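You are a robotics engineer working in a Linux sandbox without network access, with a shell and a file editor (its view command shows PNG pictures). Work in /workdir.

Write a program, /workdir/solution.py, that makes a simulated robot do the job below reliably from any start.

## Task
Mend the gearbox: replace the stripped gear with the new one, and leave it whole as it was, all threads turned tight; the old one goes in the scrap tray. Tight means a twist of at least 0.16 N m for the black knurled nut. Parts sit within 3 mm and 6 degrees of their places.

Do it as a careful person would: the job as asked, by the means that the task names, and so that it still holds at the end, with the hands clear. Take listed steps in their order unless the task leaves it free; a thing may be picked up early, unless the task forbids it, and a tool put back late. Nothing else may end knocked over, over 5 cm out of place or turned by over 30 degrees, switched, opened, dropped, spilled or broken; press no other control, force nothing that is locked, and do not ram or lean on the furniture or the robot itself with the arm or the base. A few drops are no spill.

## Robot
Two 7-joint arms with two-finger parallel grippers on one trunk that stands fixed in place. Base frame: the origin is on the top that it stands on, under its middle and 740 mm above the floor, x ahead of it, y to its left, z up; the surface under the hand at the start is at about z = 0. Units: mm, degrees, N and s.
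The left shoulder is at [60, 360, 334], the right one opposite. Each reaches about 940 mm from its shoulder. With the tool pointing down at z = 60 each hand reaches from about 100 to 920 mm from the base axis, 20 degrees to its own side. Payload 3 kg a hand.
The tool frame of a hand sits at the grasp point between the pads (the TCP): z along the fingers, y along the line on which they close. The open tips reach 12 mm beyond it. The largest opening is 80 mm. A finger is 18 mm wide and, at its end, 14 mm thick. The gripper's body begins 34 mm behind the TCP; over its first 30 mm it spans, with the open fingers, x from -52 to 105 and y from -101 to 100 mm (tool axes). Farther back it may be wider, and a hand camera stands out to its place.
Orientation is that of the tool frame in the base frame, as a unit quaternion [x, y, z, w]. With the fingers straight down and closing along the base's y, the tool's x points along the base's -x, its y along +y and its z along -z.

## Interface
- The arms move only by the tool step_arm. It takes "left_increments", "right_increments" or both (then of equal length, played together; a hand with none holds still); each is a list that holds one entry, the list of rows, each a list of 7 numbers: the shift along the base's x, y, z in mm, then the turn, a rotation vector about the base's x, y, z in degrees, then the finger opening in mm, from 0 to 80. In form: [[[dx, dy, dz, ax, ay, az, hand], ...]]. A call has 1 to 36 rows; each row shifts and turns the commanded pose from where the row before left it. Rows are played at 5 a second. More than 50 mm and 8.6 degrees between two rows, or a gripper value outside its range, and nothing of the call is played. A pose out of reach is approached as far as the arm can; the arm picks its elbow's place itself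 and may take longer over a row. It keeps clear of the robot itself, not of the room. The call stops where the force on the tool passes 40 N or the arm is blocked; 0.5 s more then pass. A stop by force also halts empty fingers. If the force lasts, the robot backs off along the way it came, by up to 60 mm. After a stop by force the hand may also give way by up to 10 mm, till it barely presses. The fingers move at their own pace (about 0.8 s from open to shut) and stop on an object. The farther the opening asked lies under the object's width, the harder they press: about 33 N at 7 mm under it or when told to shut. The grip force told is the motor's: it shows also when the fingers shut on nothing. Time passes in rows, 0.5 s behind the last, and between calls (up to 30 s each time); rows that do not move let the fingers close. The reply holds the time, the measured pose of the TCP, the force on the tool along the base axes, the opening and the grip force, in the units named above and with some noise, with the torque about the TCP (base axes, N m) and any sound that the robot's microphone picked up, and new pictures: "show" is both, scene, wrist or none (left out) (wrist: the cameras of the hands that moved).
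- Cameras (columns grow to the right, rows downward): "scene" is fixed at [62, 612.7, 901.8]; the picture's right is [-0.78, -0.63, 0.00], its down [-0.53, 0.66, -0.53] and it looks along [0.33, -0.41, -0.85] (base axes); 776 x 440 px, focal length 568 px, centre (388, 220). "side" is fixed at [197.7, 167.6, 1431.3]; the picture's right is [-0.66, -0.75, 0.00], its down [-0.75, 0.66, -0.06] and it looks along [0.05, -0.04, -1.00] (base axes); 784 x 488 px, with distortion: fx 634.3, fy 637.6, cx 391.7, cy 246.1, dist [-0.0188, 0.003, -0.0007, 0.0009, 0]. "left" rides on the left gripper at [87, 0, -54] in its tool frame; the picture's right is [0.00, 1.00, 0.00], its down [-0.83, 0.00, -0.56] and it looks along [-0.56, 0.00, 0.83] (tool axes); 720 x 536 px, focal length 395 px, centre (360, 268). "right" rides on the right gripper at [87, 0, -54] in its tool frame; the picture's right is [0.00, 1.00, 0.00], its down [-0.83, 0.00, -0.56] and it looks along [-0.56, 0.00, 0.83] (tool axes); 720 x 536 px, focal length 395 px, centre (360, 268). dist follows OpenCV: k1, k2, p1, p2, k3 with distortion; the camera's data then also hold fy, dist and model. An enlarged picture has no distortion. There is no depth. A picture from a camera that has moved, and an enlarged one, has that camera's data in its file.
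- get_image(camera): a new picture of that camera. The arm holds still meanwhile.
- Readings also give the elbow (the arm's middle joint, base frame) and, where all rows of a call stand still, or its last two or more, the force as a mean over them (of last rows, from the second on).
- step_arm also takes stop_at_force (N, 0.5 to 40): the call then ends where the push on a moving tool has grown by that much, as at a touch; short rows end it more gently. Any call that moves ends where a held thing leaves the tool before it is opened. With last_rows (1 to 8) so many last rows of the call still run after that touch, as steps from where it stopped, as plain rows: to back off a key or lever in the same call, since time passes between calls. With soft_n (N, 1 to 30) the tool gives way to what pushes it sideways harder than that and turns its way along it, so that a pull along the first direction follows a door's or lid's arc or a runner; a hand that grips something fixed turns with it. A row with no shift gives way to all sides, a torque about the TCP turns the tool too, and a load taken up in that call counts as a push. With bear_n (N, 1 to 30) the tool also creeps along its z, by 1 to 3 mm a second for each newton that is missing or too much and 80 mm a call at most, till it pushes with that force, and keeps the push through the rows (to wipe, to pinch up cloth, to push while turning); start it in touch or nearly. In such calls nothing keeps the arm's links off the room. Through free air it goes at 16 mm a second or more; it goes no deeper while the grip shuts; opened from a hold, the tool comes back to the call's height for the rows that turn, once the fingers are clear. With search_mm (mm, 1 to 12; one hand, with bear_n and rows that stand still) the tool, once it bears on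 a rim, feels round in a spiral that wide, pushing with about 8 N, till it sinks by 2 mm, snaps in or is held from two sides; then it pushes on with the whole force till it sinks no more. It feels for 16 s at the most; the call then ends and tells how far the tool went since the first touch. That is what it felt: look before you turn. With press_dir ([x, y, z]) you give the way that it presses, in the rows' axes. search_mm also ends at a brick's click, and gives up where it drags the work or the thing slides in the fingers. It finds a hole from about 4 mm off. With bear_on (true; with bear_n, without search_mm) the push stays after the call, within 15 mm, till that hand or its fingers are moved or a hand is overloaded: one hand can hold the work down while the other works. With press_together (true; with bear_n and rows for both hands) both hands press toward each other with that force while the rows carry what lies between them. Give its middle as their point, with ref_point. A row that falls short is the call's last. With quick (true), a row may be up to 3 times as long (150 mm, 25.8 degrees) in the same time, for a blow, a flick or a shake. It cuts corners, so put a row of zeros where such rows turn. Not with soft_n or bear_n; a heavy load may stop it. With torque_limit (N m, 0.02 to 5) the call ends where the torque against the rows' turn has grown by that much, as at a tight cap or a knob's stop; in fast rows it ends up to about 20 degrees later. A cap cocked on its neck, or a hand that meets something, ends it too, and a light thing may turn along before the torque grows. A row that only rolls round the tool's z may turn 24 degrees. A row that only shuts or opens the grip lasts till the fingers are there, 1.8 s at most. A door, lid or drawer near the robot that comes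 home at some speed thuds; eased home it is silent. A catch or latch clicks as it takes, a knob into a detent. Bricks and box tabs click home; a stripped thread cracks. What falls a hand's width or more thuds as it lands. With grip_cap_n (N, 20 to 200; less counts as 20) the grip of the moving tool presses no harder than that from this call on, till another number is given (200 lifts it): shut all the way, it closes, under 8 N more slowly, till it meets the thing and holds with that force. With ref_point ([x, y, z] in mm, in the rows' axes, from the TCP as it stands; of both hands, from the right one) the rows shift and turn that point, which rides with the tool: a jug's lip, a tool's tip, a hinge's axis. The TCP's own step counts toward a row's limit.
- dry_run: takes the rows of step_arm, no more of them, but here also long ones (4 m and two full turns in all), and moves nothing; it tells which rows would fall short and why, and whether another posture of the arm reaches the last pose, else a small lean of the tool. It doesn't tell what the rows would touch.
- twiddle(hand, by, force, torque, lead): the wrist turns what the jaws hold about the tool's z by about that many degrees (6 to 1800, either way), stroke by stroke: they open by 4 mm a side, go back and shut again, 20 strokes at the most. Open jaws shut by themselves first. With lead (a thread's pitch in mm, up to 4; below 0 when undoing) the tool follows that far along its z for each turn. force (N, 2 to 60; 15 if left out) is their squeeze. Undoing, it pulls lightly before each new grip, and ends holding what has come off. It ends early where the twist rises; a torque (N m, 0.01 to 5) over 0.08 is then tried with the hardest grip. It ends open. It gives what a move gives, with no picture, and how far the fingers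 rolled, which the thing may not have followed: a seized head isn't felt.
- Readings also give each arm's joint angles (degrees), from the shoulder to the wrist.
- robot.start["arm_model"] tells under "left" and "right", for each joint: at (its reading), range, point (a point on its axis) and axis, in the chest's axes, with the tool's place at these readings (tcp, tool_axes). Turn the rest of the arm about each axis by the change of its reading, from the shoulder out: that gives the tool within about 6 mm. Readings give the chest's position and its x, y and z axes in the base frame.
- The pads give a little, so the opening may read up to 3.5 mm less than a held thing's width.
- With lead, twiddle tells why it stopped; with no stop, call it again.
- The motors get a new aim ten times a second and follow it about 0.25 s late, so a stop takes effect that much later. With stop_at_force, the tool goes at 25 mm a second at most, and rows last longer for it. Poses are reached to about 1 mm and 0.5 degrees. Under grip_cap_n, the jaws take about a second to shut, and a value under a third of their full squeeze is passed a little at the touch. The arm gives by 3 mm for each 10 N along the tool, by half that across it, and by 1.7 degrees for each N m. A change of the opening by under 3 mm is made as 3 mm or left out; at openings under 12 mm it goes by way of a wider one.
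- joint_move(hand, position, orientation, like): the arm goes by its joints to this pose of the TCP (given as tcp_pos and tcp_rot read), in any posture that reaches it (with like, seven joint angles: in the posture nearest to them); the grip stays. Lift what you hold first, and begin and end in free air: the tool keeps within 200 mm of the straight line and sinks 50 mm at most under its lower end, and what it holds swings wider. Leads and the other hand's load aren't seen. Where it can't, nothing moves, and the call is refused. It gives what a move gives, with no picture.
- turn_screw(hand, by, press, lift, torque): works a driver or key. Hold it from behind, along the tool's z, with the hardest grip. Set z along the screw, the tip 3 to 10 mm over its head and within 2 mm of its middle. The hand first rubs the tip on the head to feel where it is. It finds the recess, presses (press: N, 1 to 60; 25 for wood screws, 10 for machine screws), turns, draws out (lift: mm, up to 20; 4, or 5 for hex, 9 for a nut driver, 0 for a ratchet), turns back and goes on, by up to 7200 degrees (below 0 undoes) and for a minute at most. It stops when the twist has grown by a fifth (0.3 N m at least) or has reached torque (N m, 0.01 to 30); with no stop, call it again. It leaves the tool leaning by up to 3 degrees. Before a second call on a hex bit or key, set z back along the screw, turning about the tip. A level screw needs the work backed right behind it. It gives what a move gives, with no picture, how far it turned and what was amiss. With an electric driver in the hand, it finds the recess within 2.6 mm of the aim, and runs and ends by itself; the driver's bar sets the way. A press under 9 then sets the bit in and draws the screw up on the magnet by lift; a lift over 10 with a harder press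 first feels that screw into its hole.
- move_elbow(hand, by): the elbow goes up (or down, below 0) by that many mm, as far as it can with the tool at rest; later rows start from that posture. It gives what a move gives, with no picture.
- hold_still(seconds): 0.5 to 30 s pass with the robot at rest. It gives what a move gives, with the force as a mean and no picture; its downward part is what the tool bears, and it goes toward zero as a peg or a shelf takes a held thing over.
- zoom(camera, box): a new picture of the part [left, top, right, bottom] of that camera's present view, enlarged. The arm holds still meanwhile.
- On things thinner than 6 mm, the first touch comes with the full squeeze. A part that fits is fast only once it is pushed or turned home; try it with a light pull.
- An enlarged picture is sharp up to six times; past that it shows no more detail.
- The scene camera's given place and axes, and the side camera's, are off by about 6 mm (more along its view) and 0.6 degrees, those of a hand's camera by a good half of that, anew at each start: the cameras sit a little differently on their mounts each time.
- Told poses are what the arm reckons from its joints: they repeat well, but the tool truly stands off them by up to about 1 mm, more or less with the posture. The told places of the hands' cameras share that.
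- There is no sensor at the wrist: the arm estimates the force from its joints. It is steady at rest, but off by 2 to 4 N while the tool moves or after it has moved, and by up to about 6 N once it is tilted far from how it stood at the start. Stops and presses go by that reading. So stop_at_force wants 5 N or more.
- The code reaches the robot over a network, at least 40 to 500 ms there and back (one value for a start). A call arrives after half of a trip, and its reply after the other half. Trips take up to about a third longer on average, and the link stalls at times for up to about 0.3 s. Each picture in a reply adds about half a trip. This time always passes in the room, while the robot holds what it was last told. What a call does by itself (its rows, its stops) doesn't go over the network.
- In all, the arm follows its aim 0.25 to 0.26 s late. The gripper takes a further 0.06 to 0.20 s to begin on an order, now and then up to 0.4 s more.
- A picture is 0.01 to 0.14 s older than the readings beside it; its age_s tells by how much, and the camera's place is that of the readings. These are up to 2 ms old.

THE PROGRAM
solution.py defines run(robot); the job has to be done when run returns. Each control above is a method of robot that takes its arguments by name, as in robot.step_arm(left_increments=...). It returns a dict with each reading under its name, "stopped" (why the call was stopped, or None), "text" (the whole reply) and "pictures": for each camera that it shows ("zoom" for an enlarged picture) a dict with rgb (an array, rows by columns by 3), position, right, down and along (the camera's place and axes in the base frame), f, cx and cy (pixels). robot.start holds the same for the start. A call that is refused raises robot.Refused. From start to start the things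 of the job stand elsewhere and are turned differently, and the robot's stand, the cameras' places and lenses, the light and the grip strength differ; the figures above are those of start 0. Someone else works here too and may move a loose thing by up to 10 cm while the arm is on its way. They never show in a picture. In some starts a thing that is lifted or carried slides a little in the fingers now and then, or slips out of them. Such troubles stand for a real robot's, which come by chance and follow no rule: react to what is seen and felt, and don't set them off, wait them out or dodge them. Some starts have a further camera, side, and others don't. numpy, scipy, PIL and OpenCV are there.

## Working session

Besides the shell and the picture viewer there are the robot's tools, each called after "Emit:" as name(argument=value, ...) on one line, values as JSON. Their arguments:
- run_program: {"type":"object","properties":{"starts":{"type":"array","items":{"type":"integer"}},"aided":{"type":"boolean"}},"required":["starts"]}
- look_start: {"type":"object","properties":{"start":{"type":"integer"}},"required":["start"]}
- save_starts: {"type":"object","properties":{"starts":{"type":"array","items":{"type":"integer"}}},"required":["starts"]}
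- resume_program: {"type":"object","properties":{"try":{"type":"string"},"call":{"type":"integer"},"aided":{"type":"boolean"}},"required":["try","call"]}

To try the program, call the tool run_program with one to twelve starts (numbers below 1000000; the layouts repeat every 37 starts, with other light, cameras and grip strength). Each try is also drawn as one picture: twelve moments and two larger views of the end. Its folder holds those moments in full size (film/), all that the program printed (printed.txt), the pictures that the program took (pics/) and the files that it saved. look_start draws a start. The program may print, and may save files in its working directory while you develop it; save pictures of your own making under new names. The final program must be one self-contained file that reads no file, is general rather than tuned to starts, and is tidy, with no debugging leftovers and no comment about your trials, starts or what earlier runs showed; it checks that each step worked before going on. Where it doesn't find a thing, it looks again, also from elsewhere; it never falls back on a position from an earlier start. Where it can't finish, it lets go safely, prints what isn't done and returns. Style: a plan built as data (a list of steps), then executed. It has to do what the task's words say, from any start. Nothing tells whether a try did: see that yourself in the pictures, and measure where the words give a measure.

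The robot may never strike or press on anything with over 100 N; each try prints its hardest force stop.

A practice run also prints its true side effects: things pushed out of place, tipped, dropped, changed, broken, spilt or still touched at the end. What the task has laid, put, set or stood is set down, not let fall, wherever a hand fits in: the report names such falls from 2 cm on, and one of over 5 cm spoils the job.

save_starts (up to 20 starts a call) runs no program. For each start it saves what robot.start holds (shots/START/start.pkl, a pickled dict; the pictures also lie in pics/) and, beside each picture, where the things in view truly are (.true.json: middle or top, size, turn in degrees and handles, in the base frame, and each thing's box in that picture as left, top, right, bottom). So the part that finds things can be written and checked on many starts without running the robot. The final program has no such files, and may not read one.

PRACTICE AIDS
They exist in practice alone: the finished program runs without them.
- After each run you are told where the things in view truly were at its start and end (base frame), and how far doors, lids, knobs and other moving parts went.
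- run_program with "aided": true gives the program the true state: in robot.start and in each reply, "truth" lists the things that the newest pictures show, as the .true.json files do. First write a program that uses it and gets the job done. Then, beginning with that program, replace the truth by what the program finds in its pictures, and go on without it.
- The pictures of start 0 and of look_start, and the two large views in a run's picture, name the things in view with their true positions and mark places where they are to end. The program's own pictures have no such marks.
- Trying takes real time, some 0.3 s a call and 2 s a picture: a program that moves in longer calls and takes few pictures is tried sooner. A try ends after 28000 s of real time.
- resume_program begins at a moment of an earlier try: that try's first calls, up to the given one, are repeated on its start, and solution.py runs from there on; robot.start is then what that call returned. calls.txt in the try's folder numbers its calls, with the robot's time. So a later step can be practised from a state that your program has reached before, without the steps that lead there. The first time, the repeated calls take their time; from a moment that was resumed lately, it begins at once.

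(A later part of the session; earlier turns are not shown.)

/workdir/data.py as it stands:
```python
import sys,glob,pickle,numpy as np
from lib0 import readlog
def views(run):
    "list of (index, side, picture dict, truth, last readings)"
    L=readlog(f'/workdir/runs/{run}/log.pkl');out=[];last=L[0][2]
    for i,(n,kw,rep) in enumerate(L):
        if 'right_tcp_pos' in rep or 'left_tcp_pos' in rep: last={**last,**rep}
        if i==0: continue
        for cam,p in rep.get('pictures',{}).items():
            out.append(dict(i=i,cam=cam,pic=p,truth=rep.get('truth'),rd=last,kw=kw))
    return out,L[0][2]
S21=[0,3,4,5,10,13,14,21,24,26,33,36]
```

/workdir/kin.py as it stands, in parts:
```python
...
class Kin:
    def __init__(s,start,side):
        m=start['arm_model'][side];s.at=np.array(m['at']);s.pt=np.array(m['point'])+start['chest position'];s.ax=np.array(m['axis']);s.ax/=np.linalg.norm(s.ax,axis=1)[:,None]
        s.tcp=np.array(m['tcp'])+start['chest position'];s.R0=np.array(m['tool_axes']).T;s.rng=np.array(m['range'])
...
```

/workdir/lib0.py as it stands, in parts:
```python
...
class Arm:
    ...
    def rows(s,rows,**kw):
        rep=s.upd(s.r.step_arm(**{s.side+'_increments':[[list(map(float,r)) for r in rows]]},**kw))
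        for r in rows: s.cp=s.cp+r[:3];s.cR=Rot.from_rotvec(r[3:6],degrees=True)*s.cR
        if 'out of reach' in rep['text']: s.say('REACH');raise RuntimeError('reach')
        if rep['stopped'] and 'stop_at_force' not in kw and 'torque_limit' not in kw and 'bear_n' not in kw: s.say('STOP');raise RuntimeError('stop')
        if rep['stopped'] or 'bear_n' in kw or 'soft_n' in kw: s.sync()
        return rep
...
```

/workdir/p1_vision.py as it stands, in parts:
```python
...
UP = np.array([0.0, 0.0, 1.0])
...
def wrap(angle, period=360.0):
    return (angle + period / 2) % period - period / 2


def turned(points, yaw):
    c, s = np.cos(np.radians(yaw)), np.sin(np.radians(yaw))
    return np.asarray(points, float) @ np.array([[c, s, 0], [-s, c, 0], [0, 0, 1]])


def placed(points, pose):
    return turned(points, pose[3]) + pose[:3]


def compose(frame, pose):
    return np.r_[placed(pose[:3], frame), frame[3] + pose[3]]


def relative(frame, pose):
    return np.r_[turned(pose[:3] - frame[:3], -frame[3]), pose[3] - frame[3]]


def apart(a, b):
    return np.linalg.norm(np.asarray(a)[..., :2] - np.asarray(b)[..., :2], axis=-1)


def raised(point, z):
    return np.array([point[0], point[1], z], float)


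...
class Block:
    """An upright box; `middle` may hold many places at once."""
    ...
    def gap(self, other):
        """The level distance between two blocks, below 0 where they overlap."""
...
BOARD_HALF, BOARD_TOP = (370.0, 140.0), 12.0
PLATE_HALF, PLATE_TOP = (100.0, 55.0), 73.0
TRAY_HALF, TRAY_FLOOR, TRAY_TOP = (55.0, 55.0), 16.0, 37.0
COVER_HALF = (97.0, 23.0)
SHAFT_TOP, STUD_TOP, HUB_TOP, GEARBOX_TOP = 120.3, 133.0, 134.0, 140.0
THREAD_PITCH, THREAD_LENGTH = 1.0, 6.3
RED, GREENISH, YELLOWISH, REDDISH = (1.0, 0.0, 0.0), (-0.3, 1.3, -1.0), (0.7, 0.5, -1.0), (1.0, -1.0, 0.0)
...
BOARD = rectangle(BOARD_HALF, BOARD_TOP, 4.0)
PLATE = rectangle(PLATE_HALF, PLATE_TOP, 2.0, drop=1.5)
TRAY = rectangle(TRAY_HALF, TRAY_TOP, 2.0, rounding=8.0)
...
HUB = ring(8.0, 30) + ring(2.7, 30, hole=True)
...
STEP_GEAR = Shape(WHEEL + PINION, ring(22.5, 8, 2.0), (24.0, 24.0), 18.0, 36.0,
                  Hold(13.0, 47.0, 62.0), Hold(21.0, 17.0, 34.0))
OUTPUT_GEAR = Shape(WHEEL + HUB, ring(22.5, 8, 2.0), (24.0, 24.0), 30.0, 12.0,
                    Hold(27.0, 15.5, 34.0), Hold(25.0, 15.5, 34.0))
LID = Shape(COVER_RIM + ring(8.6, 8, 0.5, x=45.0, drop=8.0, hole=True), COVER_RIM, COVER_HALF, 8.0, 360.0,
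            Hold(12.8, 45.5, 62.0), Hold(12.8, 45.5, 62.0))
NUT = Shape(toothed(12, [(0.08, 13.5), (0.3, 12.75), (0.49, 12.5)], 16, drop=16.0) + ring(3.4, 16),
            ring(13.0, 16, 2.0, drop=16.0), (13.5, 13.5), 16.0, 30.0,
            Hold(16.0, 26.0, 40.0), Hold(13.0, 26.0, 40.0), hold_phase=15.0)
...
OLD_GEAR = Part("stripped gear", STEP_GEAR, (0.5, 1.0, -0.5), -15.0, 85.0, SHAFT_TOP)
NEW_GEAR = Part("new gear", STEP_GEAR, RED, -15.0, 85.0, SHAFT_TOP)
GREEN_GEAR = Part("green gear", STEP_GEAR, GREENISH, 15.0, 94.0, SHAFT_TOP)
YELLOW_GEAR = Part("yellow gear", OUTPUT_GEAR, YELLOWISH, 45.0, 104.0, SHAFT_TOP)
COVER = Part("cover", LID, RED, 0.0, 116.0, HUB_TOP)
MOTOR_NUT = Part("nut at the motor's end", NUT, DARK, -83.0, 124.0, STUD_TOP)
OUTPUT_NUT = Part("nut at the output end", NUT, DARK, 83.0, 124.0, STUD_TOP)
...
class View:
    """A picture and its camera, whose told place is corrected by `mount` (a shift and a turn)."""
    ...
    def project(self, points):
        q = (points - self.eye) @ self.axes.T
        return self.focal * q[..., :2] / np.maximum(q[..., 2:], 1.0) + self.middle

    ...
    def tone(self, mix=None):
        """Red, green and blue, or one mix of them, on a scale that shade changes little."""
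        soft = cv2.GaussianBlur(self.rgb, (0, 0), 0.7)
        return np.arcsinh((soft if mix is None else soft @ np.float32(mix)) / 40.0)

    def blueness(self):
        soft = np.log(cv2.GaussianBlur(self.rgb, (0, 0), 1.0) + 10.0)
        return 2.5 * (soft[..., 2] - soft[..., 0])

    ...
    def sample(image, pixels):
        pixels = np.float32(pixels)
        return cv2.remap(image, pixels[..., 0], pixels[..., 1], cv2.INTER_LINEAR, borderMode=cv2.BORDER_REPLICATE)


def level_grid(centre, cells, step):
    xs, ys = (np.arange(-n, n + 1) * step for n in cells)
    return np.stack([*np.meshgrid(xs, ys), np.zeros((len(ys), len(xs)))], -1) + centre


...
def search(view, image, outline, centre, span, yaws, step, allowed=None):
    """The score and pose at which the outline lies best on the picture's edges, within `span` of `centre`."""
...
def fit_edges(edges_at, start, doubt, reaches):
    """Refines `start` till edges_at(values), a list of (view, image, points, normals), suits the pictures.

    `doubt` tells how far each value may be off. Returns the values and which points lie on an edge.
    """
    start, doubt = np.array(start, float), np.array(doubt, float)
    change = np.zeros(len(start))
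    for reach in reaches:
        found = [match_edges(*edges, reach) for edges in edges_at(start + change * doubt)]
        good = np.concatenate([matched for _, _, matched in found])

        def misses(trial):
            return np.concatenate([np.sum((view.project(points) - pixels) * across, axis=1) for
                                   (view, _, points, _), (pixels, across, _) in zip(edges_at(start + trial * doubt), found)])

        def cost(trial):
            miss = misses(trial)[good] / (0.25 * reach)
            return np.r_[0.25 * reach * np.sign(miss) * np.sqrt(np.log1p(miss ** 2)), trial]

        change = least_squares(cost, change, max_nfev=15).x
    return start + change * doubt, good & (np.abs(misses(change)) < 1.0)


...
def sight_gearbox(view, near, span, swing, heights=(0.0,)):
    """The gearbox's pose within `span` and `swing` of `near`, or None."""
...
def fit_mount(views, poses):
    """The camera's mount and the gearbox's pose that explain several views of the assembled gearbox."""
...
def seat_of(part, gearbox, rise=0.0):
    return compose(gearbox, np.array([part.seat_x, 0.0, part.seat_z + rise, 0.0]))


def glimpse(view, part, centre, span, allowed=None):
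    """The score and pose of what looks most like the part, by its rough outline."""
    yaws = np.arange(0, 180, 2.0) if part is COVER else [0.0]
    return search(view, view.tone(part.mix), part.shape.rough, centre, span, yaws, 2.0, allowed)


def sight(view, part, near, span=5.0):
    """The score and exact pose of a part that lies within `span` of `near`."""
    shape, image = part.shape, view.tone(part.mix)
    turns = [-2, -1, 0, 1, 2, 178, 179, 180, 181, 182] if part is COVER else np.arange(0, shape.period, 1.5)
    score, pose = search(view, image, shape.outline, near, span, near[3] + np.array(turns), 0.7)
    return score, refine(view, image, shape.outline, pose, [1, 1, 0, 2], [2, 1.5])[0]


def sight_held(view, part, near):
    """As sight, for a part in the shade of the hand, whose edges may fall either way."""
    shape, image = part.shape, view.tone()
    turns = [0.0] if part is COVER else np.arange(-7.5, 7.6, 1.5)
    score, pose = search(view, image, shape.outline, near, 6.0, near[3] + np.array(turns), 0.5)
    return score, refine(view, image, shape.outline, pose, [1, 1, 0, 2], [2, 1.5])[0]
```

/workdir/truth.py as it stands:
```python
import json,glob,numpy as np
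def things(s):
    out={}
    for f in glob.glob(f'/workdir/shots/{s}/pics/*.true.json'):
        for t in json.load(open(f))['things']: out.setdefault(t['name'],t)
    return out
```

```bash
cd /workdir
cat > p2_job.py <<'E'


# ---------------------------------------------------------------- moving

TRAVEL_Z, SWING_Z, LOOK_Z = 185.0, 215.0, 165.0
FINGER_TIP, FINGER_THICK, WRIST_BACK = 12.0, 14.0, 210.0
WRIST_REACH, FROM_OTHER_ARM, ROLL_RANGE = (315.0, 765.0), 255.0, 164.0
REST = {"left": (380.0, 600.0, 450.0), "right": (400.0, -470.0, 560.0)}


class Trouble(Exception):
    """A step didn't work out."""


def orientation(yaw, pitch):
    """Fingers down, the camera looking toward `yaw`; with a pitch the wrist leans that way too."""
    return Rotation.from_euler("ZY", [yaw, pitch], degrees=True) * Rotation.from_quat([0, 1, 0, 0])


def backward(yaw, pitch):
    return orientation(yaw, pitch).apply([0, 0, -1.0])


def body_shadow(pitch, rise):
    """From where to where, along its heading, the gripper's body stays under `rise` above the TCP."""
    side, back = np.meshgrid(np.linspace(-52, 105, 40), np.arange(34.0, 250.0, 2.0))
    c, s = np.cos(np.radians(pitch)), np.sin(np.radians(pitch))
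    ahead = (back * s - side * c)[side * s + back * c < rise]
    return (ahead.min(), ahead.max()) if ahead.size else None


class Arm:
    """One arm. `aim` and `yaw` follow what it was told, `pose` is what it reads."""

    def __init__(self, robot, side):
        model = robot.start["arm_model"][side]
        self.robot, self.side = robot, side
        self.shoulder = np.array(model["point"][0], float) + robot.start["chest position"]
        self.sense = np.sign(model["axis"][0][2])
        self.mount, self.resting = None, False
        self.read(robot.start)
        self.aim, self.yaw, self.pitch, self.opening = self.pose[:3], self.pose[3], 0.0, 80.0

    def read(self, reply):
        position = np.array(reply[f"{self.side}_tcp_pos"], float)
        closing = Rotation.from_quat(reply[f"{self.side}_tcp_rot"]).apply([0, 1.0, 0])
        self.pose = np.r_[position, self.unwrapped(np.degrees(np.arctan2(-closing[0], closing[1])), position)]
        self.width = float(reply[f"{self.side}_opening"])

    def bearing(self, position):
        offset = np.asarray(position)[..., :2] - self.shoulder[:2]
        return np.degrees(np.arctan2(offset[..., 1], offset[..., 0]))

    def easiest_yaw(self, position):
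        """The yaw that leaves the last joint in the middle of its range."""
        return self.bearing(position) + 45.0 * self.sense

    def unwrapped(self, yaw, position, period=360.0):
        middle = self.easiest_yaw(position)
        return middle + wrap(yaw - middle, period)

    def reaches(self, position, yaw, pitch=0.0):
        wrist = position + WRIST_BACK * backward(yaw, pitch)
        out, other = apart(wrist, self.shoulder), self.shoulder * [1, -1, 1]
        return ((WRIST_REACH[0] < out) & (out < WRIST_REACH[1])
                & (np.minimum(apart(wrist, other), apart(position, other)) > FROM_OTHER_ARM)
                & (np.abs(wrap(yaw - self.easiest_yaw(wrist))) < ROLL_RANGE - 18))

    def swing(self, position, yaw, pitch=0.0):
        """Takes the empty hand there by the joints, high above everything, into an easy posture."""
        if self.aim[2] < SWING_Z - 1:
            self.rise(SWING_Z)
        position = np.array(position, float)
        bearing = self.bearing(position + WRIST_BACK * backward(yaw, pitch))
        yaw = self.unwrapped(yaw, position)
        like = [self.sense * bearing, 0.0, 0.0, 135.0, 0.0, 50.0, self.sense * (bearing - yaw)]
        try:
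            reply = self.robot.joint_move(hand=self.side, position=position.tolist(), like=[float(q) for q in like],
                                          orientation=orientation(yaw, pitch).as_quat().tolist())
        except self.robot.Refused as refusal:
            raise Trouble(f"the {self.side} arm can't get there") from refusal
        self.read(reply)
        self.aim, self.yaw, self.pitch, self.resting = position, yaw, pitch, False
        if reply["stopped"] or np.linalg.norm(self.pose[:3] - position) > 8:
            self.aim, self.yaw = self.pose[:3], self.pose[3]
            raise Trouble(f"the {self.side} arm was held up on its way")

    def rest(self):
        if not self.resting:
            self.swing(REST[self.side], 0.0)
            self.resting = True

    def rows(self, shift, turn=0.0, step=30.0, turn_step=8.0):
        count = int(max(1, np.ceil(np.linalg.norm(shift) / step), np.ceil(abs(turn) / turn_step)))
        return [[*(np.asarray(shift, float) / count).tolist(), 0.0, 0.0, float(turn) / count, self.opening]] * count

    def play(self, rows, **limit):
        """Plays the rows and lets the arm settle. Tells whether the limit ended them."""
        rows = rows + self.rows(np.zeros(3))
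        for first in range(0, len(rows), 36):
            batch = rows[first:first + 36]
            reply = self.robot.step_arm(**{f"{self.side}_increments": [batch]}, **limit)
            self.read(reply)
            shift, turn = np.sum(batch, axis=0)[:3], np.sum(batch, axis=0)[5]
            why = reply["stopped"] or ""
            if not why and "out of reach" not in reply["text"]:
                self.aim, self.yaw = self.aim + shift, self.yaw + turn
            elif limit and "asked" in why:
                way = shift / (np.linalg.norm(shift) + 1e-9)
                self.aim = self.aim + way * np.dot(self.pose[:3] - self.aim, way)
                self.yaw = self.pose[3] if abs(turn) > 2 else self.yaw
                return True
            else:
                self.aim, self.yaw = self.pose[:3], self.pose[3]
                raise Trouble(why or f"out of the {self.side} arm's reach")
        return False

    def move(self, position, yaw=None, step=30.0, touch=None, exact=False):
        """A straight move; with `touch` it ends at that force, with `exact` it makes up for the arm's lag."""
        start = self.pose if exact else np.r_[self.aim, self.yaw]
        turn = 0.0 if yaw is None else self.unwrapped(yaw, position) - start[3]
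        rows = self.rows(position - start[:3], turn, step)
        return self.play(rows, stop_at_force=touch) if touch else self.play(rows)

    def creep(self, position, yaw=None, step=2.0, touch=9.0, exact=False):
        """A guarded move that goes on once if the stop came with no change of the load. Tells of a touch."""
        return self.move(position, yaw, step, touch, exact)

    def lift(self, by, **options):
        return self.move(self.aim + by * UP, **options)

    def rise(self, z):
        way = backward(self.yaw, self.pitch)
        self.move(self.aim + way * (z - self.aim[2]) / way[2])

    def grip(self, opening):
        self.opening = float(opening)
        self.play(self.rows(np.zeros(3)))

    def look(self):
        picture = self.robot.get_image(camera=self.side)["pictures"][self.side]
        return View(picture, np.zeros(6) if self.mount is None else self.mount)


# ---------------------------------------------------------------- the job

OVERVIEWS = [((330.0, 50.0, 520.0), 0.0), ((350.0, -120.0, 470.0), 20.0), ((360.0, 160.0, 470.0), 20.0)]
# Places from which the camera is measured: turn from the heading, back, aside, height, pitch.
UPRIGHT_VIEWS = [(0, 0, 0, 300, 15), (-90, 0, 0, 230, 0), (90, 0, 0, 230, 0),
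                 (0, 20, 70, 230, 0), (0, 20, -70, 230, 0), (0, 45, 0, SWING_Z, 0)]
LEANING_VIEWS = [(0, 0, 0, 270, 30), (-50, 0, 0, 250, 30), (50, 0, 0, 250, 30), (0, 0, 50, 230, 40), (0, 0, -50, 230, 40)]
GOOD_SCORE, SLIDE = 0.3, 0.9
TIGHTENING_TORQUE = 0.2
TRIES = 6


@dataclass
class Grasp:
    arm: Arm
    yaw: float
    pitch: float

    def hold(self, part):
        return part.shape.leaning_hold if self.pitch else part.shape.hold


class Job:
    """What is known of the scene, and the steps that the plan is made of."""

    def __init__(self, robot):
        self.left, self.right = Arm(robot, "left"), Arm(robot, "right")
        self.arm = self.worker = self.right
        self.board = self.gearbox = self.tray = None
        self.mounted = {part: 0.0 for part in (OLD_GEAR, GREEN_GEAR, YELLOW_GEAR, COVER, MOTOR_NUT, OUTPUT_NUT)}
        self.loose = {}
        self.load = self.held = self.held_seen = None
        self.taken_spots, self.failed_grasps = [], []

    # -- where things are

    def on_board(self, places, margin=0.0):
        return Block(self.board[:3], self.board[3], BOARD_HALF).gap(Block(places, 0.0, (0, 0))) < margin

    def obstacles(self, without=None):
        """All that the hand has to keep off; what lies beyond the board's ends and far side counts as tall."""
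        box, tray, tall = self.gearbox, self.tray, GEARBOX_TOP
        blocks = [Block(box[:3], box[3], PLATE_HALF, PLATE_TOP), Block(box[:3], box[3], COVER_HALF, tall),
                  Block(np.zeros(3), 0.0, (90, 150), tall),
                  Block(placed([0, BOARD_HALF[1] + 150, 0], self.board), self.board[3], (600, 100), tall)]
        blocks += [Block(placed([end * (BOARD_HALF[0] + 115), 0, 0], self.board), self.board[3], (100, 300), tall)
                   for end in (-1, 1)]
        blocks += [Block(tray[:3] + turned([TRAY_HALF[0] - 3, 0, 0], tray[3] + turn), tray[3] + turn,
                         (3, TRAY_HALF[1]), TRAY_TOP) for turn in (0, 90, 180, 270)]
        return blocks + [Block(pose[:3], pose[3], part.shape.half, pose[2] + part.shape.height)
                         for part, pose in self.loose.items() if part is not without]

    def clearance(self, part, foot, grasp):
        """How far the hand keeps from everything else when it holds the part with its foot there."""
        hold, least = grasp.hold(part), np.inf
        z = np.max(foot[..., 2]) + hold.height
        fingers = Block(foot, grasp.yaw, (24 if grasp.pitch else 9, hold.opening / 2 + FINGER_THICK - 3))
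        for block in self.obstacles(part):
            if block.top > z - FINGER_TIP:
                least = np.minimum(least, block.gap(fingers))
            shadow = body_shadow(grasp.pitch, block.top + 3 - z)
            if shadow:
                middle = foot + turned([np.mean(shadow), 0, 0], grasp.yaw)
                least = np.minimum(least, block.gap(Block(middle, grasp.yaw, (np.ptp(shadow) / 2, 101))))
        return least

    def stud_reach(self, arm):
        return min(apart(seat_of(nut, self.gearbox), arm.shoulder) for nut in (MOTOR_NUT, OUTPUT_NUT))

    def heading(self):
        """The worker's yaw at the gearbox: along it, the fingers closing across."""
        return self.worker.unwrapped(self.gearbox[3], self.gearbox, 180.0)

    def other(self, arm):
        return self.left if arm is self.right else self.right

    def use(self, arm):
        self.other(arm).rest()
        self.arm = arm
        if arm.mount is None:
            self.measure_camera(arm)
        return arm

    def survey(self):
        """Finds the board, the gearbox, the tray and the new gear from high above."""
        self.left.rest()
        for position, yaw in OVERVIEWS:
            self.right.swing(position, yaw, 15.0)
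            if self.read_overview(self.right.look()):
                self.worker = max(self.left, self.right, key=self.stud_reach)
                return
        raise Trouble("the kit isn't all in sight")

    def read_overview(self, view):
        below = raised(OVERVIEWS[0][0], 0.0)
        score, self.board = search(view, view.blueness(), BOARD, below, (120, 240), np.arange(-111, -68, 1.5), 4.0)
        if score < 0.2:
            return False
        span = BOARD_HALF[1] + 60, BOARD_HALF[0] + 40
        score, box = search(view, view.tone(RED), PLATE, self.board, span, np.arange(0, 180, 2.0), 2.5, self.on_board)
        if score < 0.45:
            return False
        yellow = view.tone(YELLOWISH)
        self.gearbox = max((box + [0, 0, 0, turn] for turn in (0, 180)), key=lambda pose: np.mean(
            view.sample(yellow, view.project(placed(HUB.points * [0.7, 0.7, 1], seat_of(YELLOW_GEAR, pose)))[None])))
        self.tray = self.sight_tray(view, self.board, span)
        if self.tray is None:
            return False
        score, self.loose[NEW_GEAR] = glimpse(view, NEW_GEAR, raised(self.board, BOARD_TOP), span, self.open_ground(NEW_GEAR))
        return score > 0.5

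    @staticmethod
    def sight_tray(view, near, span):
        score, pose = search(view, view.tone(REDDISH), TRAY, raised(near, 0.0), span, np.arange(0, 90, 2.0), 2.0)
        return pose if score > 0.5 else None

    def open_ground(self, part, tried=()):
        """Tells at which places the part could lie without being one of the other things."""
        taken = [pose for other, pose in self.loose.items() if other is not part] + list(tried)
        plate = Block(self.gearbox[:3], self.gearbox[3], PLATE_HALF)

        def allowed(places):
            free = self.on_board(places, 15.0) & (plate.gap(Block(places, 0.0, (0, 0))) > 0)
            return np.all([free] + [apart(places, pose) > 18 for pose in taken], axis=0)

        return allowed

    def measure_camera(self, arm):
        """Finds how the hand's camera really sits, from views of the gearbox with the hand turned and shifted."""
        upright = arm is self.worker
        views, poses = [], []
        for turn, back, aside, z, pitch in UPRIGHT_VIEWS if upright else LEANING_VIEWS:
            easiest = arm.easiest_yaw(self.gearbox)
            yaw = (self.heading() if upright else arm.bearing(self.gearbox)) + turn
            yaw = np.clip(yaw, easiest - ROLL_RANGE + 12, easiest + ROLL_RANGE - 12)
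            try:
                arm.swing(self.gearbox[:3] + turned([-back, aside, z], yaw), yaw, pitch)
            except Trouble:
                continue
            view, heights = arm.look(), np.arange(-12, 13, 4.0)
            pose = sight_gearbox(view, self.gearbox, 18, 3, heights)
            if pose is None:
                pose = sight_gearbox(view, self.gearbox, 130, 45, heights[1::2])
                if pose is None:
                    continue
                views, poses = [], []
            self.gearbox = pose * [1, 1, 0, 1]
            views.append(view)
            poses.append(pose)
        if len(views) < 4:
            raise Trouble("too few views of the gearbox")
        mount, gearbox, share = fit_mount(views, poses)
        if share < 0.6:
            raise Trouble("the views of the gearbox don't agree")
        arm.mount, self.gearbox = mount, gearbox

    def go_over(self, position, yaw, pitch=0.0):
        """Brings the hand there from above: by the joints when it is empty, else in a straight line."""
        arm, way = self.arm, backward(yaw, pitch)
        if self.load is None and (arm.pitch != pitch or apart(arm.aim, position) > 30 or abs(wrap(yaw - arm.yaw)) > 30):
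            arm.swing(position + way * max(SWING_Z - position[2], 0) / way[2], yaw, pitch)
        elif arm.aim[2] < min(position[2], TRAVEL_Z) - 1:
            arm.rise(TRAVEL_Z)
        if np.linalg.norm(arm.aim - position) > 0.1 or abs(wrap(yaw - arm.yaw)) > 0.1:
            arm.move(position, yaw)

    def look_at_gearbox(self):
        """Measures the gearbox from just above it and returns that view."""
        if self.load is None:
            if self.stud_reach(self.worker) < WRIST_REACH[0]:
                self.worker = max(self.left, self.right, key=self.stud_reach)
            self.use(self.worker)
        for back, z in (45, TRAVEL_Z), (45, TRAVEL_Z), (20, 300), (45, TRAVEL_Z), (70, 240), (45, TRAVEL_Z):
            self.go_over(self.gearbox[:3] + turned([-back, 0, z], self.heading()), self.heading())
            view = self.arm.look()
            pose = sight_gearbox(view, self.gearbox, 8, 3)
            pose = sight_gearbox(view, self.gearbox, 130, 45) if pose is None else pose
            if pose is not None:
                moved, self.gearbox = relative(self.gearbox, pose), pose
                if z == TRAVEL_Z and apart(moved, np.zeros(2)) < 12 and abs(moved[3]) < 8:
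                    return view
        raise Trouble("the gearbox isn't in sight")

    # -- taking and leaving parts

    def grasps(self, part, foot, yaws):
        """The ways to hold the part there, best first: upright by the worker if that has room."""
        options = []
        for arm, pitch, cost in ((self.worker, 0.0, 0), (self.worker, 40.0, 20), (self.other(self.worker), 0.0, 22),
                                 (self.other(self.worker), 40.0, 24), (self.worker, -15.0, 21),
                                 (self.other(self.worker), -15.0, 25)):
            for yaw in np.arange(0, 360, 15.0) if pitch else yaws:
                grasp = Grasp(arm, arm.unwrapped(yaw, foot), pitch)
                across = abs(wrap(yaw - arm.bearing(foot)))
                if not arm.reaches(foot, yaw, pitch) or (pitch > 0 and across > 50):
                    continue
                if any(failed == (arm, pitch, round(yaw / 30) % 12) for failed in self.failed_grasps):
                    continue
                room = self.clearance(part, foot, grasp)
                ease = across if pitch > 0 else abs(grasp.yaw - arm.easiest_yaw(foot))
                options.append((cost + ease / 30 - min(room, 20) * 0.5 + 10 * max(5 - room, 0), grasp))
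        return [grasp for _, grasp in sorted(options, key=lambda option: option[0])]

    def choose_grasp(self, part):
        pose, shape = self.loose[part], part.shape
        yaws = pose[3] + shape.hold_phase + np.arange(0, 360, min(shape.period, 180.0))
        for grasp in self.grasps(part, pose[:3], yaws)[:1]:
            if self.clearance(part, pose[:3], grasp) > -5:
                return grasp
        raise Trouble(f"no hand gets at the {part.name}")

    def find(self, part):
        """Hovers over a loose part and measures it. Returns the grasp that the hand is set for."""
        tried = []
        for _ in range(10):
            grasp, near = self.choose_grasp(part), self.loose[part]
            arm, way = self.use(grasp.arm), backward(grasp.yaw, grasp.pitch)
            back = 45 if part is COVER else 0
            try:
                self.go_over(near[:3] + way * (LOOK_Z - near[2]) / way[2] - turned([back, 0, 0], grasp.yaw),
                             grasp.yaw, grasp.pitch)
            except Trouble:
                self.failed_grasps.append((arm, grasp.pitch, round(grasp.yaw / 30) % 12))
                continue
            view = arm.look()
            _, rough = glimpse(view, part, near, 14)
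            score, pose = sight(view, part, rough)
            if score > GOOD_SCORE:
                self.loose[part] = pose
                final = self.choose_grasp(part)
                if (final.arm, final.pitch) == (arm, grasp.pitch):
                    return final
                continue
            tried.append(near)
            score, pose = sight(view, part, glimpse(view, part, near, 130, self.open_ground(part))[1])
            self.loose[part] = pose if score > GOOD_SCORE else self.scan(part, tried)
        raise Trouble(f"the {part.name} isn't in sight")

    def scan(self, part, tried):
        """The likeliest place of a lost part, as seen from high above."""
        arm, best = self.use(self.right), []
        for position, yaw in OVERVIEWS:
            arm.swing(position, yaw, 15.0)
            view = arm.look()
            span = BOARD_HALF[1] + 60, BOARD_HALF[0] + 40
            best.append(glimpse(view, part, raised(self.board, BOARD_TOP), span, self.open_ground(part, tried)))
            if best[-1][0] > 0.6:
                break
        return max(best, key=lambda result: result[0])[1]

    def close_on(self, part, pose, grasp):
        """Goes down round the part and grips it."""
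        arm, hold, way = grasp.arm, grasp.hold(part), backward(grasp.yaw, grasp.pitch)
        goal = pose[:3] + hold.height * UP
        arm.opening = hold.opening
        arm.move(goal + way * (min(arm.aim[2], TRAVEL_Z) - goal[2]) / way[2], grasp.yaw)
        above = goal + way * (part.shape.height - hold.height + FINGER_TIP + 6) / way[2]
        if above[2] < arm.aim[2] and arm.move(above, step=5.0, touch=11.0):
            raise Trouble(f"something is in the way to the {part.name}")
        if arm.move(goal, grasp.yaw, step=2.0, touch=8.0, exact=True):
            if arm.pose[2] - goal[2] > 4.5:
                raise Trouble(f"the fingers didn't get round the {part.name}")
            arm.lift(0.8)
        arm.grip(0)
        if abs(arm.width - hold.width) > 3:
            arm.grip(hold.opening)
            raise Trouble(f"the fingers missed the {part.name}")
        self.load, self.held = part, relative(arm.pose, pose) * [1, 0, 1, 1]
        self.held_seen = None if grasp.pitch else self.see_load(arm.look())

    def see_load(self, view):
        return relative(self.arm.pose, sight_held(view, self.load, compose(self.arm.pose, self.held))[1])

    def draw_off(self, part):
        """Lifts the held part off its pin; tells whether it came."""
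        arm, start = self.arm, self.arm.aim
        clear = part.pin_top + 4 - self.held[2]
        if arm.move(raised(start, clear), step=2.5, touch=9.0):
            arm.move(start, step=2.5, touch=9.0)
            return False
        del self.mounted[part]
        return True

    def take(self, part):
        """Ends with the part in a hand, at travelling height."""
        if self.load is part:
            return
        if part in self.mounted:
            self.look_at_gearbox()
            yaw = self.heading() + part.shape.hold_phase
            self.close_on(part, seat_of(part, self.gearbox, self.mounted[part]), Grasp(self.worker, yaw, 0.0))
            if not self.draw_off(part):
                self.release()
                raise Trouble(f"the {part.name} doesn't come off")
        else:
            grasp = self.find(part)
            self.close_on(part, self.loose[part], grasp)
            del self.loose[part]
        self.arm.rise(TRAVEL_Z)

    def release(self, opening=None):
        """Opens the hand and returns where it left its load."""
        arm, part = self.arm, self.load
        pose, self.load = compose(arm.pose, self.held), None
        arm.grip(opening or Grasp(arm, arm.yaw, arm.pitch).hold(part).opening)
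        return pose

    def free_spot(self, part, taker):
        """A place on the board where the hand can leave its load and `taker` can take it upright, and the yaw."""
        arm, shape = self.arm, part.shape
        spots = placed(level_grid(BOARD_TOP * UP, (35, 12), 10.0).reshape(-1, 3), self.board)
        lying = [Block(self.tray[:3], self.tray[3], TRAY_HALF), Block(self.gearbox[:3], self.gearbox[3], PLATE_HALF)]
        lying += [Block(pose[:3], pose[3], other.shape.half) for other, pose in self.loose.items()] + self.taken_spots
        handed_on = taker is not arm or arm.pitch != 0
        best = np.inf, None, None
        for yaw in self.board[3] + np.arange(0, 360, 90.0):
            body = Block(spots, yaw, shape.half)
            good = taker.reaches(spots, yaw) & (self.clearance(part, spots, Grasp(taker, yaw, 0.0)) > (30 if handed_on else 12))
            good &= np.all([body.gap(block) > 28 for block in lying], axis=0)
            good &= np.all([self.on_board(spots + turned([x * shape.half[0], y * shape.half[1], 0], yaw), -24)
                            for x in (-1, 1) for y in (-1, 1)], axis=0)
            cost = (apart(spots, arm.aim) + 2 * np.maximum(430 - apart(spots, taker.shoulder), 0)
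                    + 2 * np.maximum(apart(spots, taker.shoulder) - 680, 0)
                    + 2 * np.maximum(330 - apart(spots, self.other(taker).shoulder), 0))
            for own in np.arange(0, 360, 15.0) if handed_on else [yaw]:
                works = good & arm.reaches(spots, own, arm.pitch)
                if handed_on and works.any():
                    works &= self.clearance(part, spots, Grasp(arm, own, arm.pitch)) > 12
                    works &= (arm.pitch <= 0) | (np.abs(wrap(own - arm.bearing(spots))) < 50)
                total = np.where(works, cost + 0.4 * np.abs(arm.unwrapped(own, spots) - arm.yaw), np.inf)
                if total.min() < best[0]:
                    best = total.min(), spots[np.argmin(total)], own
        if best[1] is None:
            raise Trouble(f"there is no room for the {part.name}")
        return best[1:]

    def set_down(self, foot, yaw, opening=None):
        """Lowers the load till it stands there, lets go and draws back."""
        arm, part, way = self.arm, self.load, backward(yaw, self.arm.pitch)
        goal = foot - turned(self.held[:3], yaw)
        self.go_over(goal + way * (TRAVEL_Z - goal[2]) / way[2], yaw, arm.pitch)
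        early = arm.move(goal + way * 9 / way[2], step=5.0, touch=11.0)
        if early or not arm.move(goal - 5 * UP, step=1.5, touch=7.0) or arm.pose[2] - goal[2] > 7:
            self.taken_spots.append(Block(foot, yaw, part.shape.half))
            raise Trouble(f"the {part.name} found no firm stand")
        arm.lift(0.6)
        pose = self.release(opening)
        self.loose[part] = np.r_[raised(pose, foot[2]), pose[3]]
        arm.rise(TRAVEL_Z)

    def take_upright(self, part, taker):
        """Ends with the part upright in that arm's hand, if need be by way of a free spot on the board."""
        for _ in range(3):
            self.take(part)
            if self.arm is taker and taker.pitch == 0:
                return
            self.set_down(*self.free_spot(part, taker))
        raise Trouble(f"the {part.name} can't be taken upright")

    # -- the steps

    def bring_within_reach(self, part):
        """Moves a part that the worker can't take upright where it lies."""
        grasp = self.choose_grasp(part) if self.load is None else None
        if grasp is None or grasp.arm is not self.worker or grasp.pitch:
            self.take(part)
            self.set_down(*self.free_spot(part, self.worker))

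    def put_aside(self, part):
        self.take(part)
        self.set_down(*self.free_spot(part, self.worker))

    def tray_spot(self, part, arm):
        """The best room, place and yaw with which that arm can set the part into the tray."""
        options = [(-np.inf, None, None)]
        for yaw in self.tray[3] + np.arange(0, 360, 7.5):
            spots = placed(level_grid(TRAY_FLOOR * UP, (5, 5), 4.0).reshape(-1, 3), self.tray)
            room = np.minimum(self.clearance(part, spots, Grasp(arm, yaw, 0.0)), 9.0)
            room = np.where(arm.reaches(spots, yaw), room - apart(spots, self.tray) / 10, -np.inf)
            room -= abs(arm.unwrapped(yaw, self.tray) - arm.easiest_yaw(self.tray)) / 100
            options.append((room.max(), spots[np.argmax(room)], yaw))
        return max(options, key=lambda option: option[0])

    def discard(self, part):
        """Sets the part down in the tray, with the other arm if the worker has no room there."""
        arm = self.worker if self.tray_spot(part, self.worker)[0] > 1 else self.other(self.worker)
        self.take_upright(part, arm)
        for _ in range(4):
            room, foot, yaw = self.tray_spot(part, arm)
            if room < -3:
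                raise Trouble("the hand has no room at the tray")
            self.go_over(raised(foot, TRAVEL_Z), yaw)
            pose = self.sight_tray(arm.look(), self.tray, 130)
            if pose is None:
                arm.lift(130)
                pose = self.sight_tray(arm.look(), self.tray, 200)
            if pose is None:
                break
            moved, self.tray = apart(pose, self.tray), pose
            if moved < 20:
                self.set_down(*self.tray_spot(part, arm)[1:], opening=part.shape.hold.width + 7)
                return
        raise Trouble("the tray isn't in sight")

    def fit(self, part):
        """Lowers the part over its pin till it sits, feeling for the pin and for the gaps between the teeth."""
        self.take_upright(part, self.worker)
        arm, seen = self.worker, self.see_load(self.look_at_gearbox())
        if apart(seen, self.held_seen) > SLIDE:
            self.set_down(*self.free_spot(part, arm))
            raise Trouble(f"the {part.name} slid in the fingers")
        home = THREAD_LENGTH if part.shape is NUT else 0.0
        seat = seat_of(part, self.gearbox, home)
        period = 30.0 if part.shape is NUT else part.shape.period
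        yaw = self.heading() + wrap(seat[3] - (self.held[3] if part is COVER else seen[3]) - self.heading(), period)
        goal = seat[:3] - turned(self.held[:3], yaw)
        above = goal + (part.pin_top + 5 - seat[2]) * UP
        shifts = [np.zeros(3)] + [turned([radius, 0, 0], yaw + angle) for radius, angles in
                                  ((1.4, (0, 180, 90, 270)), (2.6, range(0, 360, 45))) for angle in angles]
        twists = [0.0] if part.shape in (NUT, LID) else [0.0, 4.0, -4.0, 8.0]
        arm.move(raised(goal, arm.aim[2]), yaw)
        if arm.move(above, step=5.0, touch=11.0):
            raise Trouble(f"something is in the way of the {part.name}")
        while shifts and twists:
            arm.move(goal + shifts[0] - 4 * UP, yaw + twists[0], step=1.5, touch=9.0, exact=True)
            short = arm.pose[2] - goal[2]
            if short < (4.5 if part is COVER else 1.7):
                arm.lift(0.6)
                self.release(NUT_LOOSE if part.shape is NUT else None)
                self.mounted[part] = home
                arm.rise(TRAVEL_Z)
                return
            on_teeth = len(twists) > 0 and part.shape not in (NUT, LID) and short < 12
            (twists if on_teeth else shifts).pop(0)
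            arm.lift(4.0)
        raise Trouble(f"the {part.name} doesn't go on")
E
```

```text
(no output)
```

```bash
cd /workdir && python3 - <<'E'
s=open('p2_job.py').read()
a=s.index('    def creep(self');b=s.index('    def lift(self')
s=s[:a]+s[b:]
s=s.replace("TIGHTENING_TORQUE = 0.2\n","TIGHTENING_TORQUE, NUT_LOOSE = 0.2, 30.0\n")
a=s.index('    def fit(self, part)')
s=s[:a]+'''    def fit(self, part):
        """Lowers the part over its pin till it sits, feeling for the pin and for the gaps between the teeth."""
        self.take_upright(part, self.worker)
        arm, seen = self.worker, self.see_load(self.look_at_gearbox())
        if apart(seen, self.held_seen) > SLIDE:
            self.set_down(*self.free_spot(part, arm))
            raise Trouble(f"the {part.name} slid in the fingers")
        rise = THREAD_LENGTH if part.shape is NUT else 0.0
        seat = seat_of(part, self.gearbox, rise)
        twist = self.held[3] if part is COVER else seen[3]
        yaw = self.heading() + wrap(seat[3] - twist - self.heading(), part.shape.period)
        goal = seat[:3] - turned(self.held[:3], yaw)
        above = goal + (part.pin_top + 2.5 - seat[2]) * UP
        shifts = [turned([radius, 0, 0], yaw + angle) for radius, angles in FEELING for angle in angles]
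        twists = [0.0, 4.0, -4.0, 8.0, 2.0, -2.0]
        arm.move(raised(goal, arm.aim[2]), yaw)
        if arm.move(above + 3 * UP, step=5.0, touch=11.0):
            raise Trouble(f"something is in the way of the {part.name}")
        arm.move(above, yaw, exact=True)
        while True:
            arm.move(raised(arm.aim, goal[2] - 4), step=1.5, touch=9.0)
            short = arm.pose[2] - goal[2]
            if short < (4.8 if part is COVER else 1.7):
                break
            on_teeth = part.shape in (STEP_GEAR, OUTPUT_GEAR) and short < 12
            (twists if on_teeth else shifts).pop(0)
            if not (shifts and twists):
                raise Trouble(f"the {part.name} doesn't go on")
            if on_teeth:
                arm.lift(2.5)
                arm.move(arm.aim, yaw + twists[0])
            else:
                arm.move(raised(arm.aim, above[2] + 1.5), step=3.0)
                arm.move(above + shifts[0], yaw + twists[0], exact=True)
        arm.lift(0.6)
        self.release()
        self.mounted[part] = rise
        arm.rise(TRAVEL_Z)

    def grip_nut(self, nut, end):
        """Grips a nut on its stud at one end of a stroke. Returns the yaws of both ends, which clear the hub."""
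        self.look_at_gearbox()
        pose = seat_of(nut, self.gearbox, np.clip(self.mounted[nut], 0, THREAD_LENGTH))
        yaws = pose[3] + NUT.hold_phase + np.arange(-540, 540, NUT.period)
        yaws = yaws[(np.abs(wrap(yaws - pose[3], 180)) < 46)
                    & (np.abs(yaws - self.worker.easiest_yaw(pose)) < ROLL_RANGE - 14)][[0, -1]]
        self.close_on(nut, pose, Grasp(self.worker, yaws[end], 0.0))
        return yaws

    def turn_nut(self, nut, by, speed=22.5, **limit):
        """Turns the held nut, following its thread. Tells whether the limit ended the turn."""
        arm, before = self.arm, self.arm.yaw
        ended = arm.play(arm.rows(by / 360 * THREAD_PITCH * UP, by, turn_step=speed), **limit)
        self.mounted[nut] += (arm.yaw - before) / 360 * THREAD_PITCH
        return ended

    def regrip_nut(self, nut, yaw):
        """Lets go of the nut, swings the fingers back above the hub and grips it again."""
        arm = self.arm
        goal = seat_of(nut, self.gearbox, np.clip(self.mounted[nut], 0, THREAD_LENGTH))[:3] + NUT.hold.height * UP
        above = max(goal[2], HUB_TOP + FINGER_TIP + 2.5)
        arm.opening = NUT_LOOSE
        rows = arm.rows(np.zeros(3)) + arm.rows((above - arm.aim[2]) * UP)
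        arm.opening = NUT.hold.opening - 2
        arm.play(rows + arm.rows(np.zeros(3)) + arm.rows(np.zeros(3), yaw - arm.yaw, turn_step=23.0)
                 + arm.rows((goal[2] - above) * UP, step=5.0))
        if np.linalg.norm(arm.pose[:3] - goal) > 0.6:
            arm.move(goal, exact=True)
        arm.grip(0)
        if abs(arm.width - NUT.hold.width) > 3:
            raise Trouble(f"the fingers missed the {nut.name}")

    def unscrew(self, nut):
        """Turns the nut till it is free and lifts it off."""
        if nut not in self.mounted:
            return
        start, end = self.grip_nut(nut, 0)
        while self.mounted[nut] < 2 * THREAD_LENGTH:
            self.turn_nut(nut, end - start)
            if self.mounted[nut] > THREAD_LENGTH + 0.6 and self.draw_off(nut):
                self.arm.rise(TRAVEL_Z)
                return
            self.regrip_nut(nut, start)
        raise Trouble(f"the {nut.name} doesn't come off")

    def tighten(self, nut):
        """Runs the nut down till it resists twice in a row, then gives it a last firm twist."""
        end, start = self.grip_nut(nut, 1)
        resisted = False
        while self.mounted[nut] > -2.5:
            speed = 22.5 if self.mounted[nut] > 1.3 else 6.0 if resisted else 12.0
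            ended = self.turn_nut(nut, end - start, speed, torque_limit=TIGHTENING_TORQUE)
            if ended and resisted and start - self.arm.yaw < 45:
                self.turn_nut(nut, -12.0, 4.0)
                self.release()
                self.mounted[nut] = 0.0
                self.arm.rise(TRAVEL_Z)
                return
            resisted = ended
            self.regrip_nut(nut, start)
        raise Trouble(f"the {nut.name} doesn't get tight")

    def inspect(self):
        self.look_at_gearbox()

    # -- when a step fails

    def recover(self):
        """Settles what the hand still holds and brings it clear."""
        arm, part = self.arm, self.load
        self.failed_grasps = []
        if part in self.mounted:
            self.release()
        elif part and arm.width < Grasp(arm, arm.yaw, arm.pitch).hold(part).width - 3:
            where = self.release()
            arm.rise(max(TRAVEL_Z, arm.aim[2]))
            self.loose[part] = self.scan(part, [])
        arm.rise(max(TRAVEL_Z, arm.aim[2]))

    def attempt(self, action, *parts):
        for left in reversed(range(TRIES)):
            try:
                return getattr(self, action)(*parts)
            except Trouble:
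                if not left:
                    raise
                self.recover()

    def withdraw(self):
        """Sets down what is still held and takes both hands away."""
        self.recover()
        if self.load:
            self.set_down(*self.free_spot(self.load, self.arm))
        self.arm.rest()


PLAN = [
    ("survey",),
    ("bring_within_reach", NEW_GEAR),
    ("unscrew", OUTPUT_NUT), ("put_aside", OUTPUT_NUT),
    ("unscrew", MOTOR_NUT), ("put_aside", MOTOR_NUT),
    ("put_aside", COVER), ("put_aside", YELLOW_GEAR), ("put_aside", GREEN_GEAR),
    ("discard", OLD_GEAR),
    ("fit", NEW_GEAR), ("fit", GREEN_GEAR), ("fit", YELLOW_GEAR), ("fit", COVER),
    ("fit", MOTOR_NUT), ("tighten", MOTOR_NUT),
    ("fit", OUTPUT_NUT), ("tighten", OUTPUT_NUT),
    ("inspect",),
]


def describe(step):
    return " ".join([step[0].replace("_", " ")] + [f"the {part.name}" for part in step[1:]])


def run(robot):
    job = Job(robot)
    for number, step in enumerate(PLAN):
        try:
            job.attempt(*step)
        except (Trouble, robot.Refused) as trouble:
            print(f"Stopped: {trouble}. Not done: {'; '.join(map(describe, PLAN[number:]))}.")
            break
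    else:
        print("The gearbox is mended and the stripped gear is in the tray.")
    try:
        job.withdraw()
    except (Trouble, robot.Refused) as trouble:
        print(f"The hands aren't clear: {trouble}.")
'''
s=s.replace('''    def release(self, opening=None):
        """Opens the hand and returns where it left its load."""
        arm, part = self.arm, self.load
        pose, self.load = compose(arm.pose, self.held), None
        arm.grip(opening or Grasp(arm, arm.yaw, arm.pitch).hold(part).opening)
        return pose
''','''    def release(self):
        """Opens the hand a little and returns where it left its load."""
        arm, part = self.arm, self.load
        pose, self.load = compose(arm.pose, self.held), None
        arm.grip(NUT_LOOSE if part.shape is NUT else Grasp(arm, arm.yaw, arm.pitch).hold(part).width + 8)
        return pose
''')
s=s.replace("def set_down(self, foot, yaw, opening=None):","def set_down(self, foot, yaw):").replace("pose = self.release(opening)","pose = self.release()").replace("[1:], opening=part.shape.hold.width + 7)","[1:])")
s=s.replace("TRIES = 6\n","TRIES = 6\n# Where a part is tried that lands on top of its pin: distance from the first aim, directions.\nFEELING = [(0.0, [0]), (1.4, [0, 180, 90, 270]), (2.6, range(0, 360, 45))]\n")
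open('p2_job.py','w').write(s)
E
cat > build.sh <<'E'
cd /workdir && cat p1_vision.py p2_job.py > core.py
E
sh build.sh && cat > t8.py <<'E'
# offline planning over all layouts
import pickle,time,sys
from core import *
from truth import things
np.set_printoptions(precision=0,suppress=True,linewidth=200)
class R: pass
for s in range(37):
    T=things(s);r=R();r.start=pickle.load(open(f'shots/{s}/start.pkl','rb'));J=Job(r);t0=time.time()
    g=T['gearbox frame'];J.gearbox=np.r_[g['centre'][:2],0,g['yaw']]
    tr=T.get('scrap tray') or T.get('scrap')
    if tr is None: print(s,'no tray');continue
    J.tray=np.r_[(tr.get('centre') or tr['top'])[:2],0,tr['yaw']]
    J.board=np.r_[placed([-295,-66,0],J.tray),tr['yaw']]
    n=T['new gear'];J.loose[NEW_GEAR]=np.r_[n['centre'][:2],12,n['yaw']]
    J.worker=J.arm=max(J.left,J.right,key=J.stud_reach);o=[J.worker.side[0]]
    try:
        G=J.choose_grasp(NEW_GEAR);p=J.loose[NEW_GEAR]
        o.append('%s p%d y%d c%d'%(G.arm.side[0],G.pitch,wrap(G.yaw-G.arm.bearing(p)),J.clearance(NEW_GEAR,p[:3],G)))
        if G.pitch or G.arm is not J.worker:
            a=J.arm=G.arm;a.pitch=G.pitch;a.yaw=G.yaw;a.aim=p[:3];del J.loose[NEW_GEAR]
            f,y=J.free_spot(NEW_GEAR,J.worker);J.loose[NEW_GEAR]=np.r_[f,7];o.append('st%d'%apart(f,p))
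        a=J.arm=J.worker;a.pitch=0
        for part in (OUTPUT_NUT,MOTOR_NUT,COVER,YELLOW_GEAR,GREEN_GEAR):
            a.aim=seat_of(part,J.gearbox)[:3];a.yaw=J.heading()
            f,y=J.free_spot(part,a);J.loose[part]=np.r_[f,y-part.shape.hold_phase];o.append('%d/r%d'%(apart(f,a.aim),apart(f,a.shoulder)))
        o.append('tray %.0f %.0f'%(J.tray_spot(OLD_GEAR,a)[0],J.tray_spot(OLD_GEAR,J.other(a))[0]))
        for part in (NEW_GEAR,GREEN_GEAR,YELLOW_GEAR,COVER,MOTOR_NUT,OUTPUT_NUT):
            G=J.choose_grasp(part);o.append('%s%d'%('' if G.arm is a and not G.pitch else '!',J.clearance(part,J.loose[part][:3],G)));del J.loose[part]
    except Trouble as e: o.append(str(e))
    print(s,*o)
print(time.time()-t0)
E
python3 t8.py
```

```text
0 r l p40 y-16 c18 st117 156/r415 264/r375 there is no room for the cover
1 r l p40 y9 c14 st99 159/r402 144/r683 there is no room for the cover
2 r l p40 y40 c18 st83 158/r335 179/r716 there is no room for the cover
3 r r p0 y31 c34 95/r486 202/r501 245/r395 204/r442 132/r577 tray 5 7 20 14 21 43 20 18
4 r no hand gets at the new gear
5 r no hand gets at the new gear
6 r l p40 y43 c14 st394 102/r429 151/r723 there is no room for the cover
7 r l p40 y5 c6 st106 104/r333 158/r716 there is no room for the cover
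8 l l p0 y34 c17 150/r488 87/r433 241/r352 135/r553 335/r391 tray 6 4 17 15 21 33 12 13
9 l l p40 y5 c29 there is no room for the new gear
10 r r p-15 y-173 c10 st116 131/r453 146/r652 there is no room for the cover
11 l l p40 y-2 c25 st178 312/r430 108/r329 301/r319 424/r358 there is no room for the green gear
12 l r p40 y7 c22 st134 348/r408 121/r356 there is no room for the cover
13 l l p40 y-43 c31 st89 282/r431 117/r385 199/r331 there is no room for the yellow gear
14 l no hand gets at the new gear
15 r l p40 y9 c1 st117 107/r417 134/r506 there is no room for the cover
16 l l p40 y0 c1 there is no room for the new gear
17 r no hand gets at the new gear
18 r r p-15 y-66 c25 st184 124/r446 169/r501 245/r345 225/r415 336/r400 tray 6 6 14 13 19 74 12 16
19 l l p40 y-3 c25 st158 310/r426 243/r404 there is no room for the cover
20 r r p0 y-68 c-4 104/r360 146/r758 233/r739 there is no room for the yellow gear
21 r no hand gets at the new gear
22 r l p40 y-4 c54 st118 317/r686 214/r738 344/r763 there is no room for the yellow gear
23 r r p-15 y-66 c11 st189 106/r443 149/r743 there is no room for the cover
24 l l p40 y-6 c44 st164 310/r432 228/r420 184/r358 337/r348 418/r354 tray 6 5 15 18 30 12 17 14
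25 r no hand gets at the new gear
26 l l p40 y-34 c20 st120 320/r422 98/r323 there is no room for the cover
27 r l p40 y-11 c2 st99 108/r324 152/r716 there is no room for the cover
28 l l p40 y10 c20 st120 170/r649 167/r398 there is no room for the cover
29 r l p40 y5 c-4 st82 327/r711 217/r764 there is no room for the cover
30 r l p40 y-42 c26 st157 140/r433 121/r521 321/r761 137/r375 209/r594 tray 3 5 16 12 20 63 12 14
31 l l p40 y41 c23 there is no room for the new gear
32 r no hand gets at the new gear
33 l l p40 y25 c14 st169 138/r478 144/r429 206/r323 133/r543 317/r390 tray 7 4 15 21 15 14 15 15
34 r r p0 y-88 c11 89/r423 197/r435 229/r758 154/r370 166/r597 tray 4 7 11 14 20 23 13 17
35 r l p40 y-46 c6 st254 82/r472 178/r499 there is no room for the cover
36 r l p40 y-2 c9 there is no room for the new gear
0.14716124534606934
```

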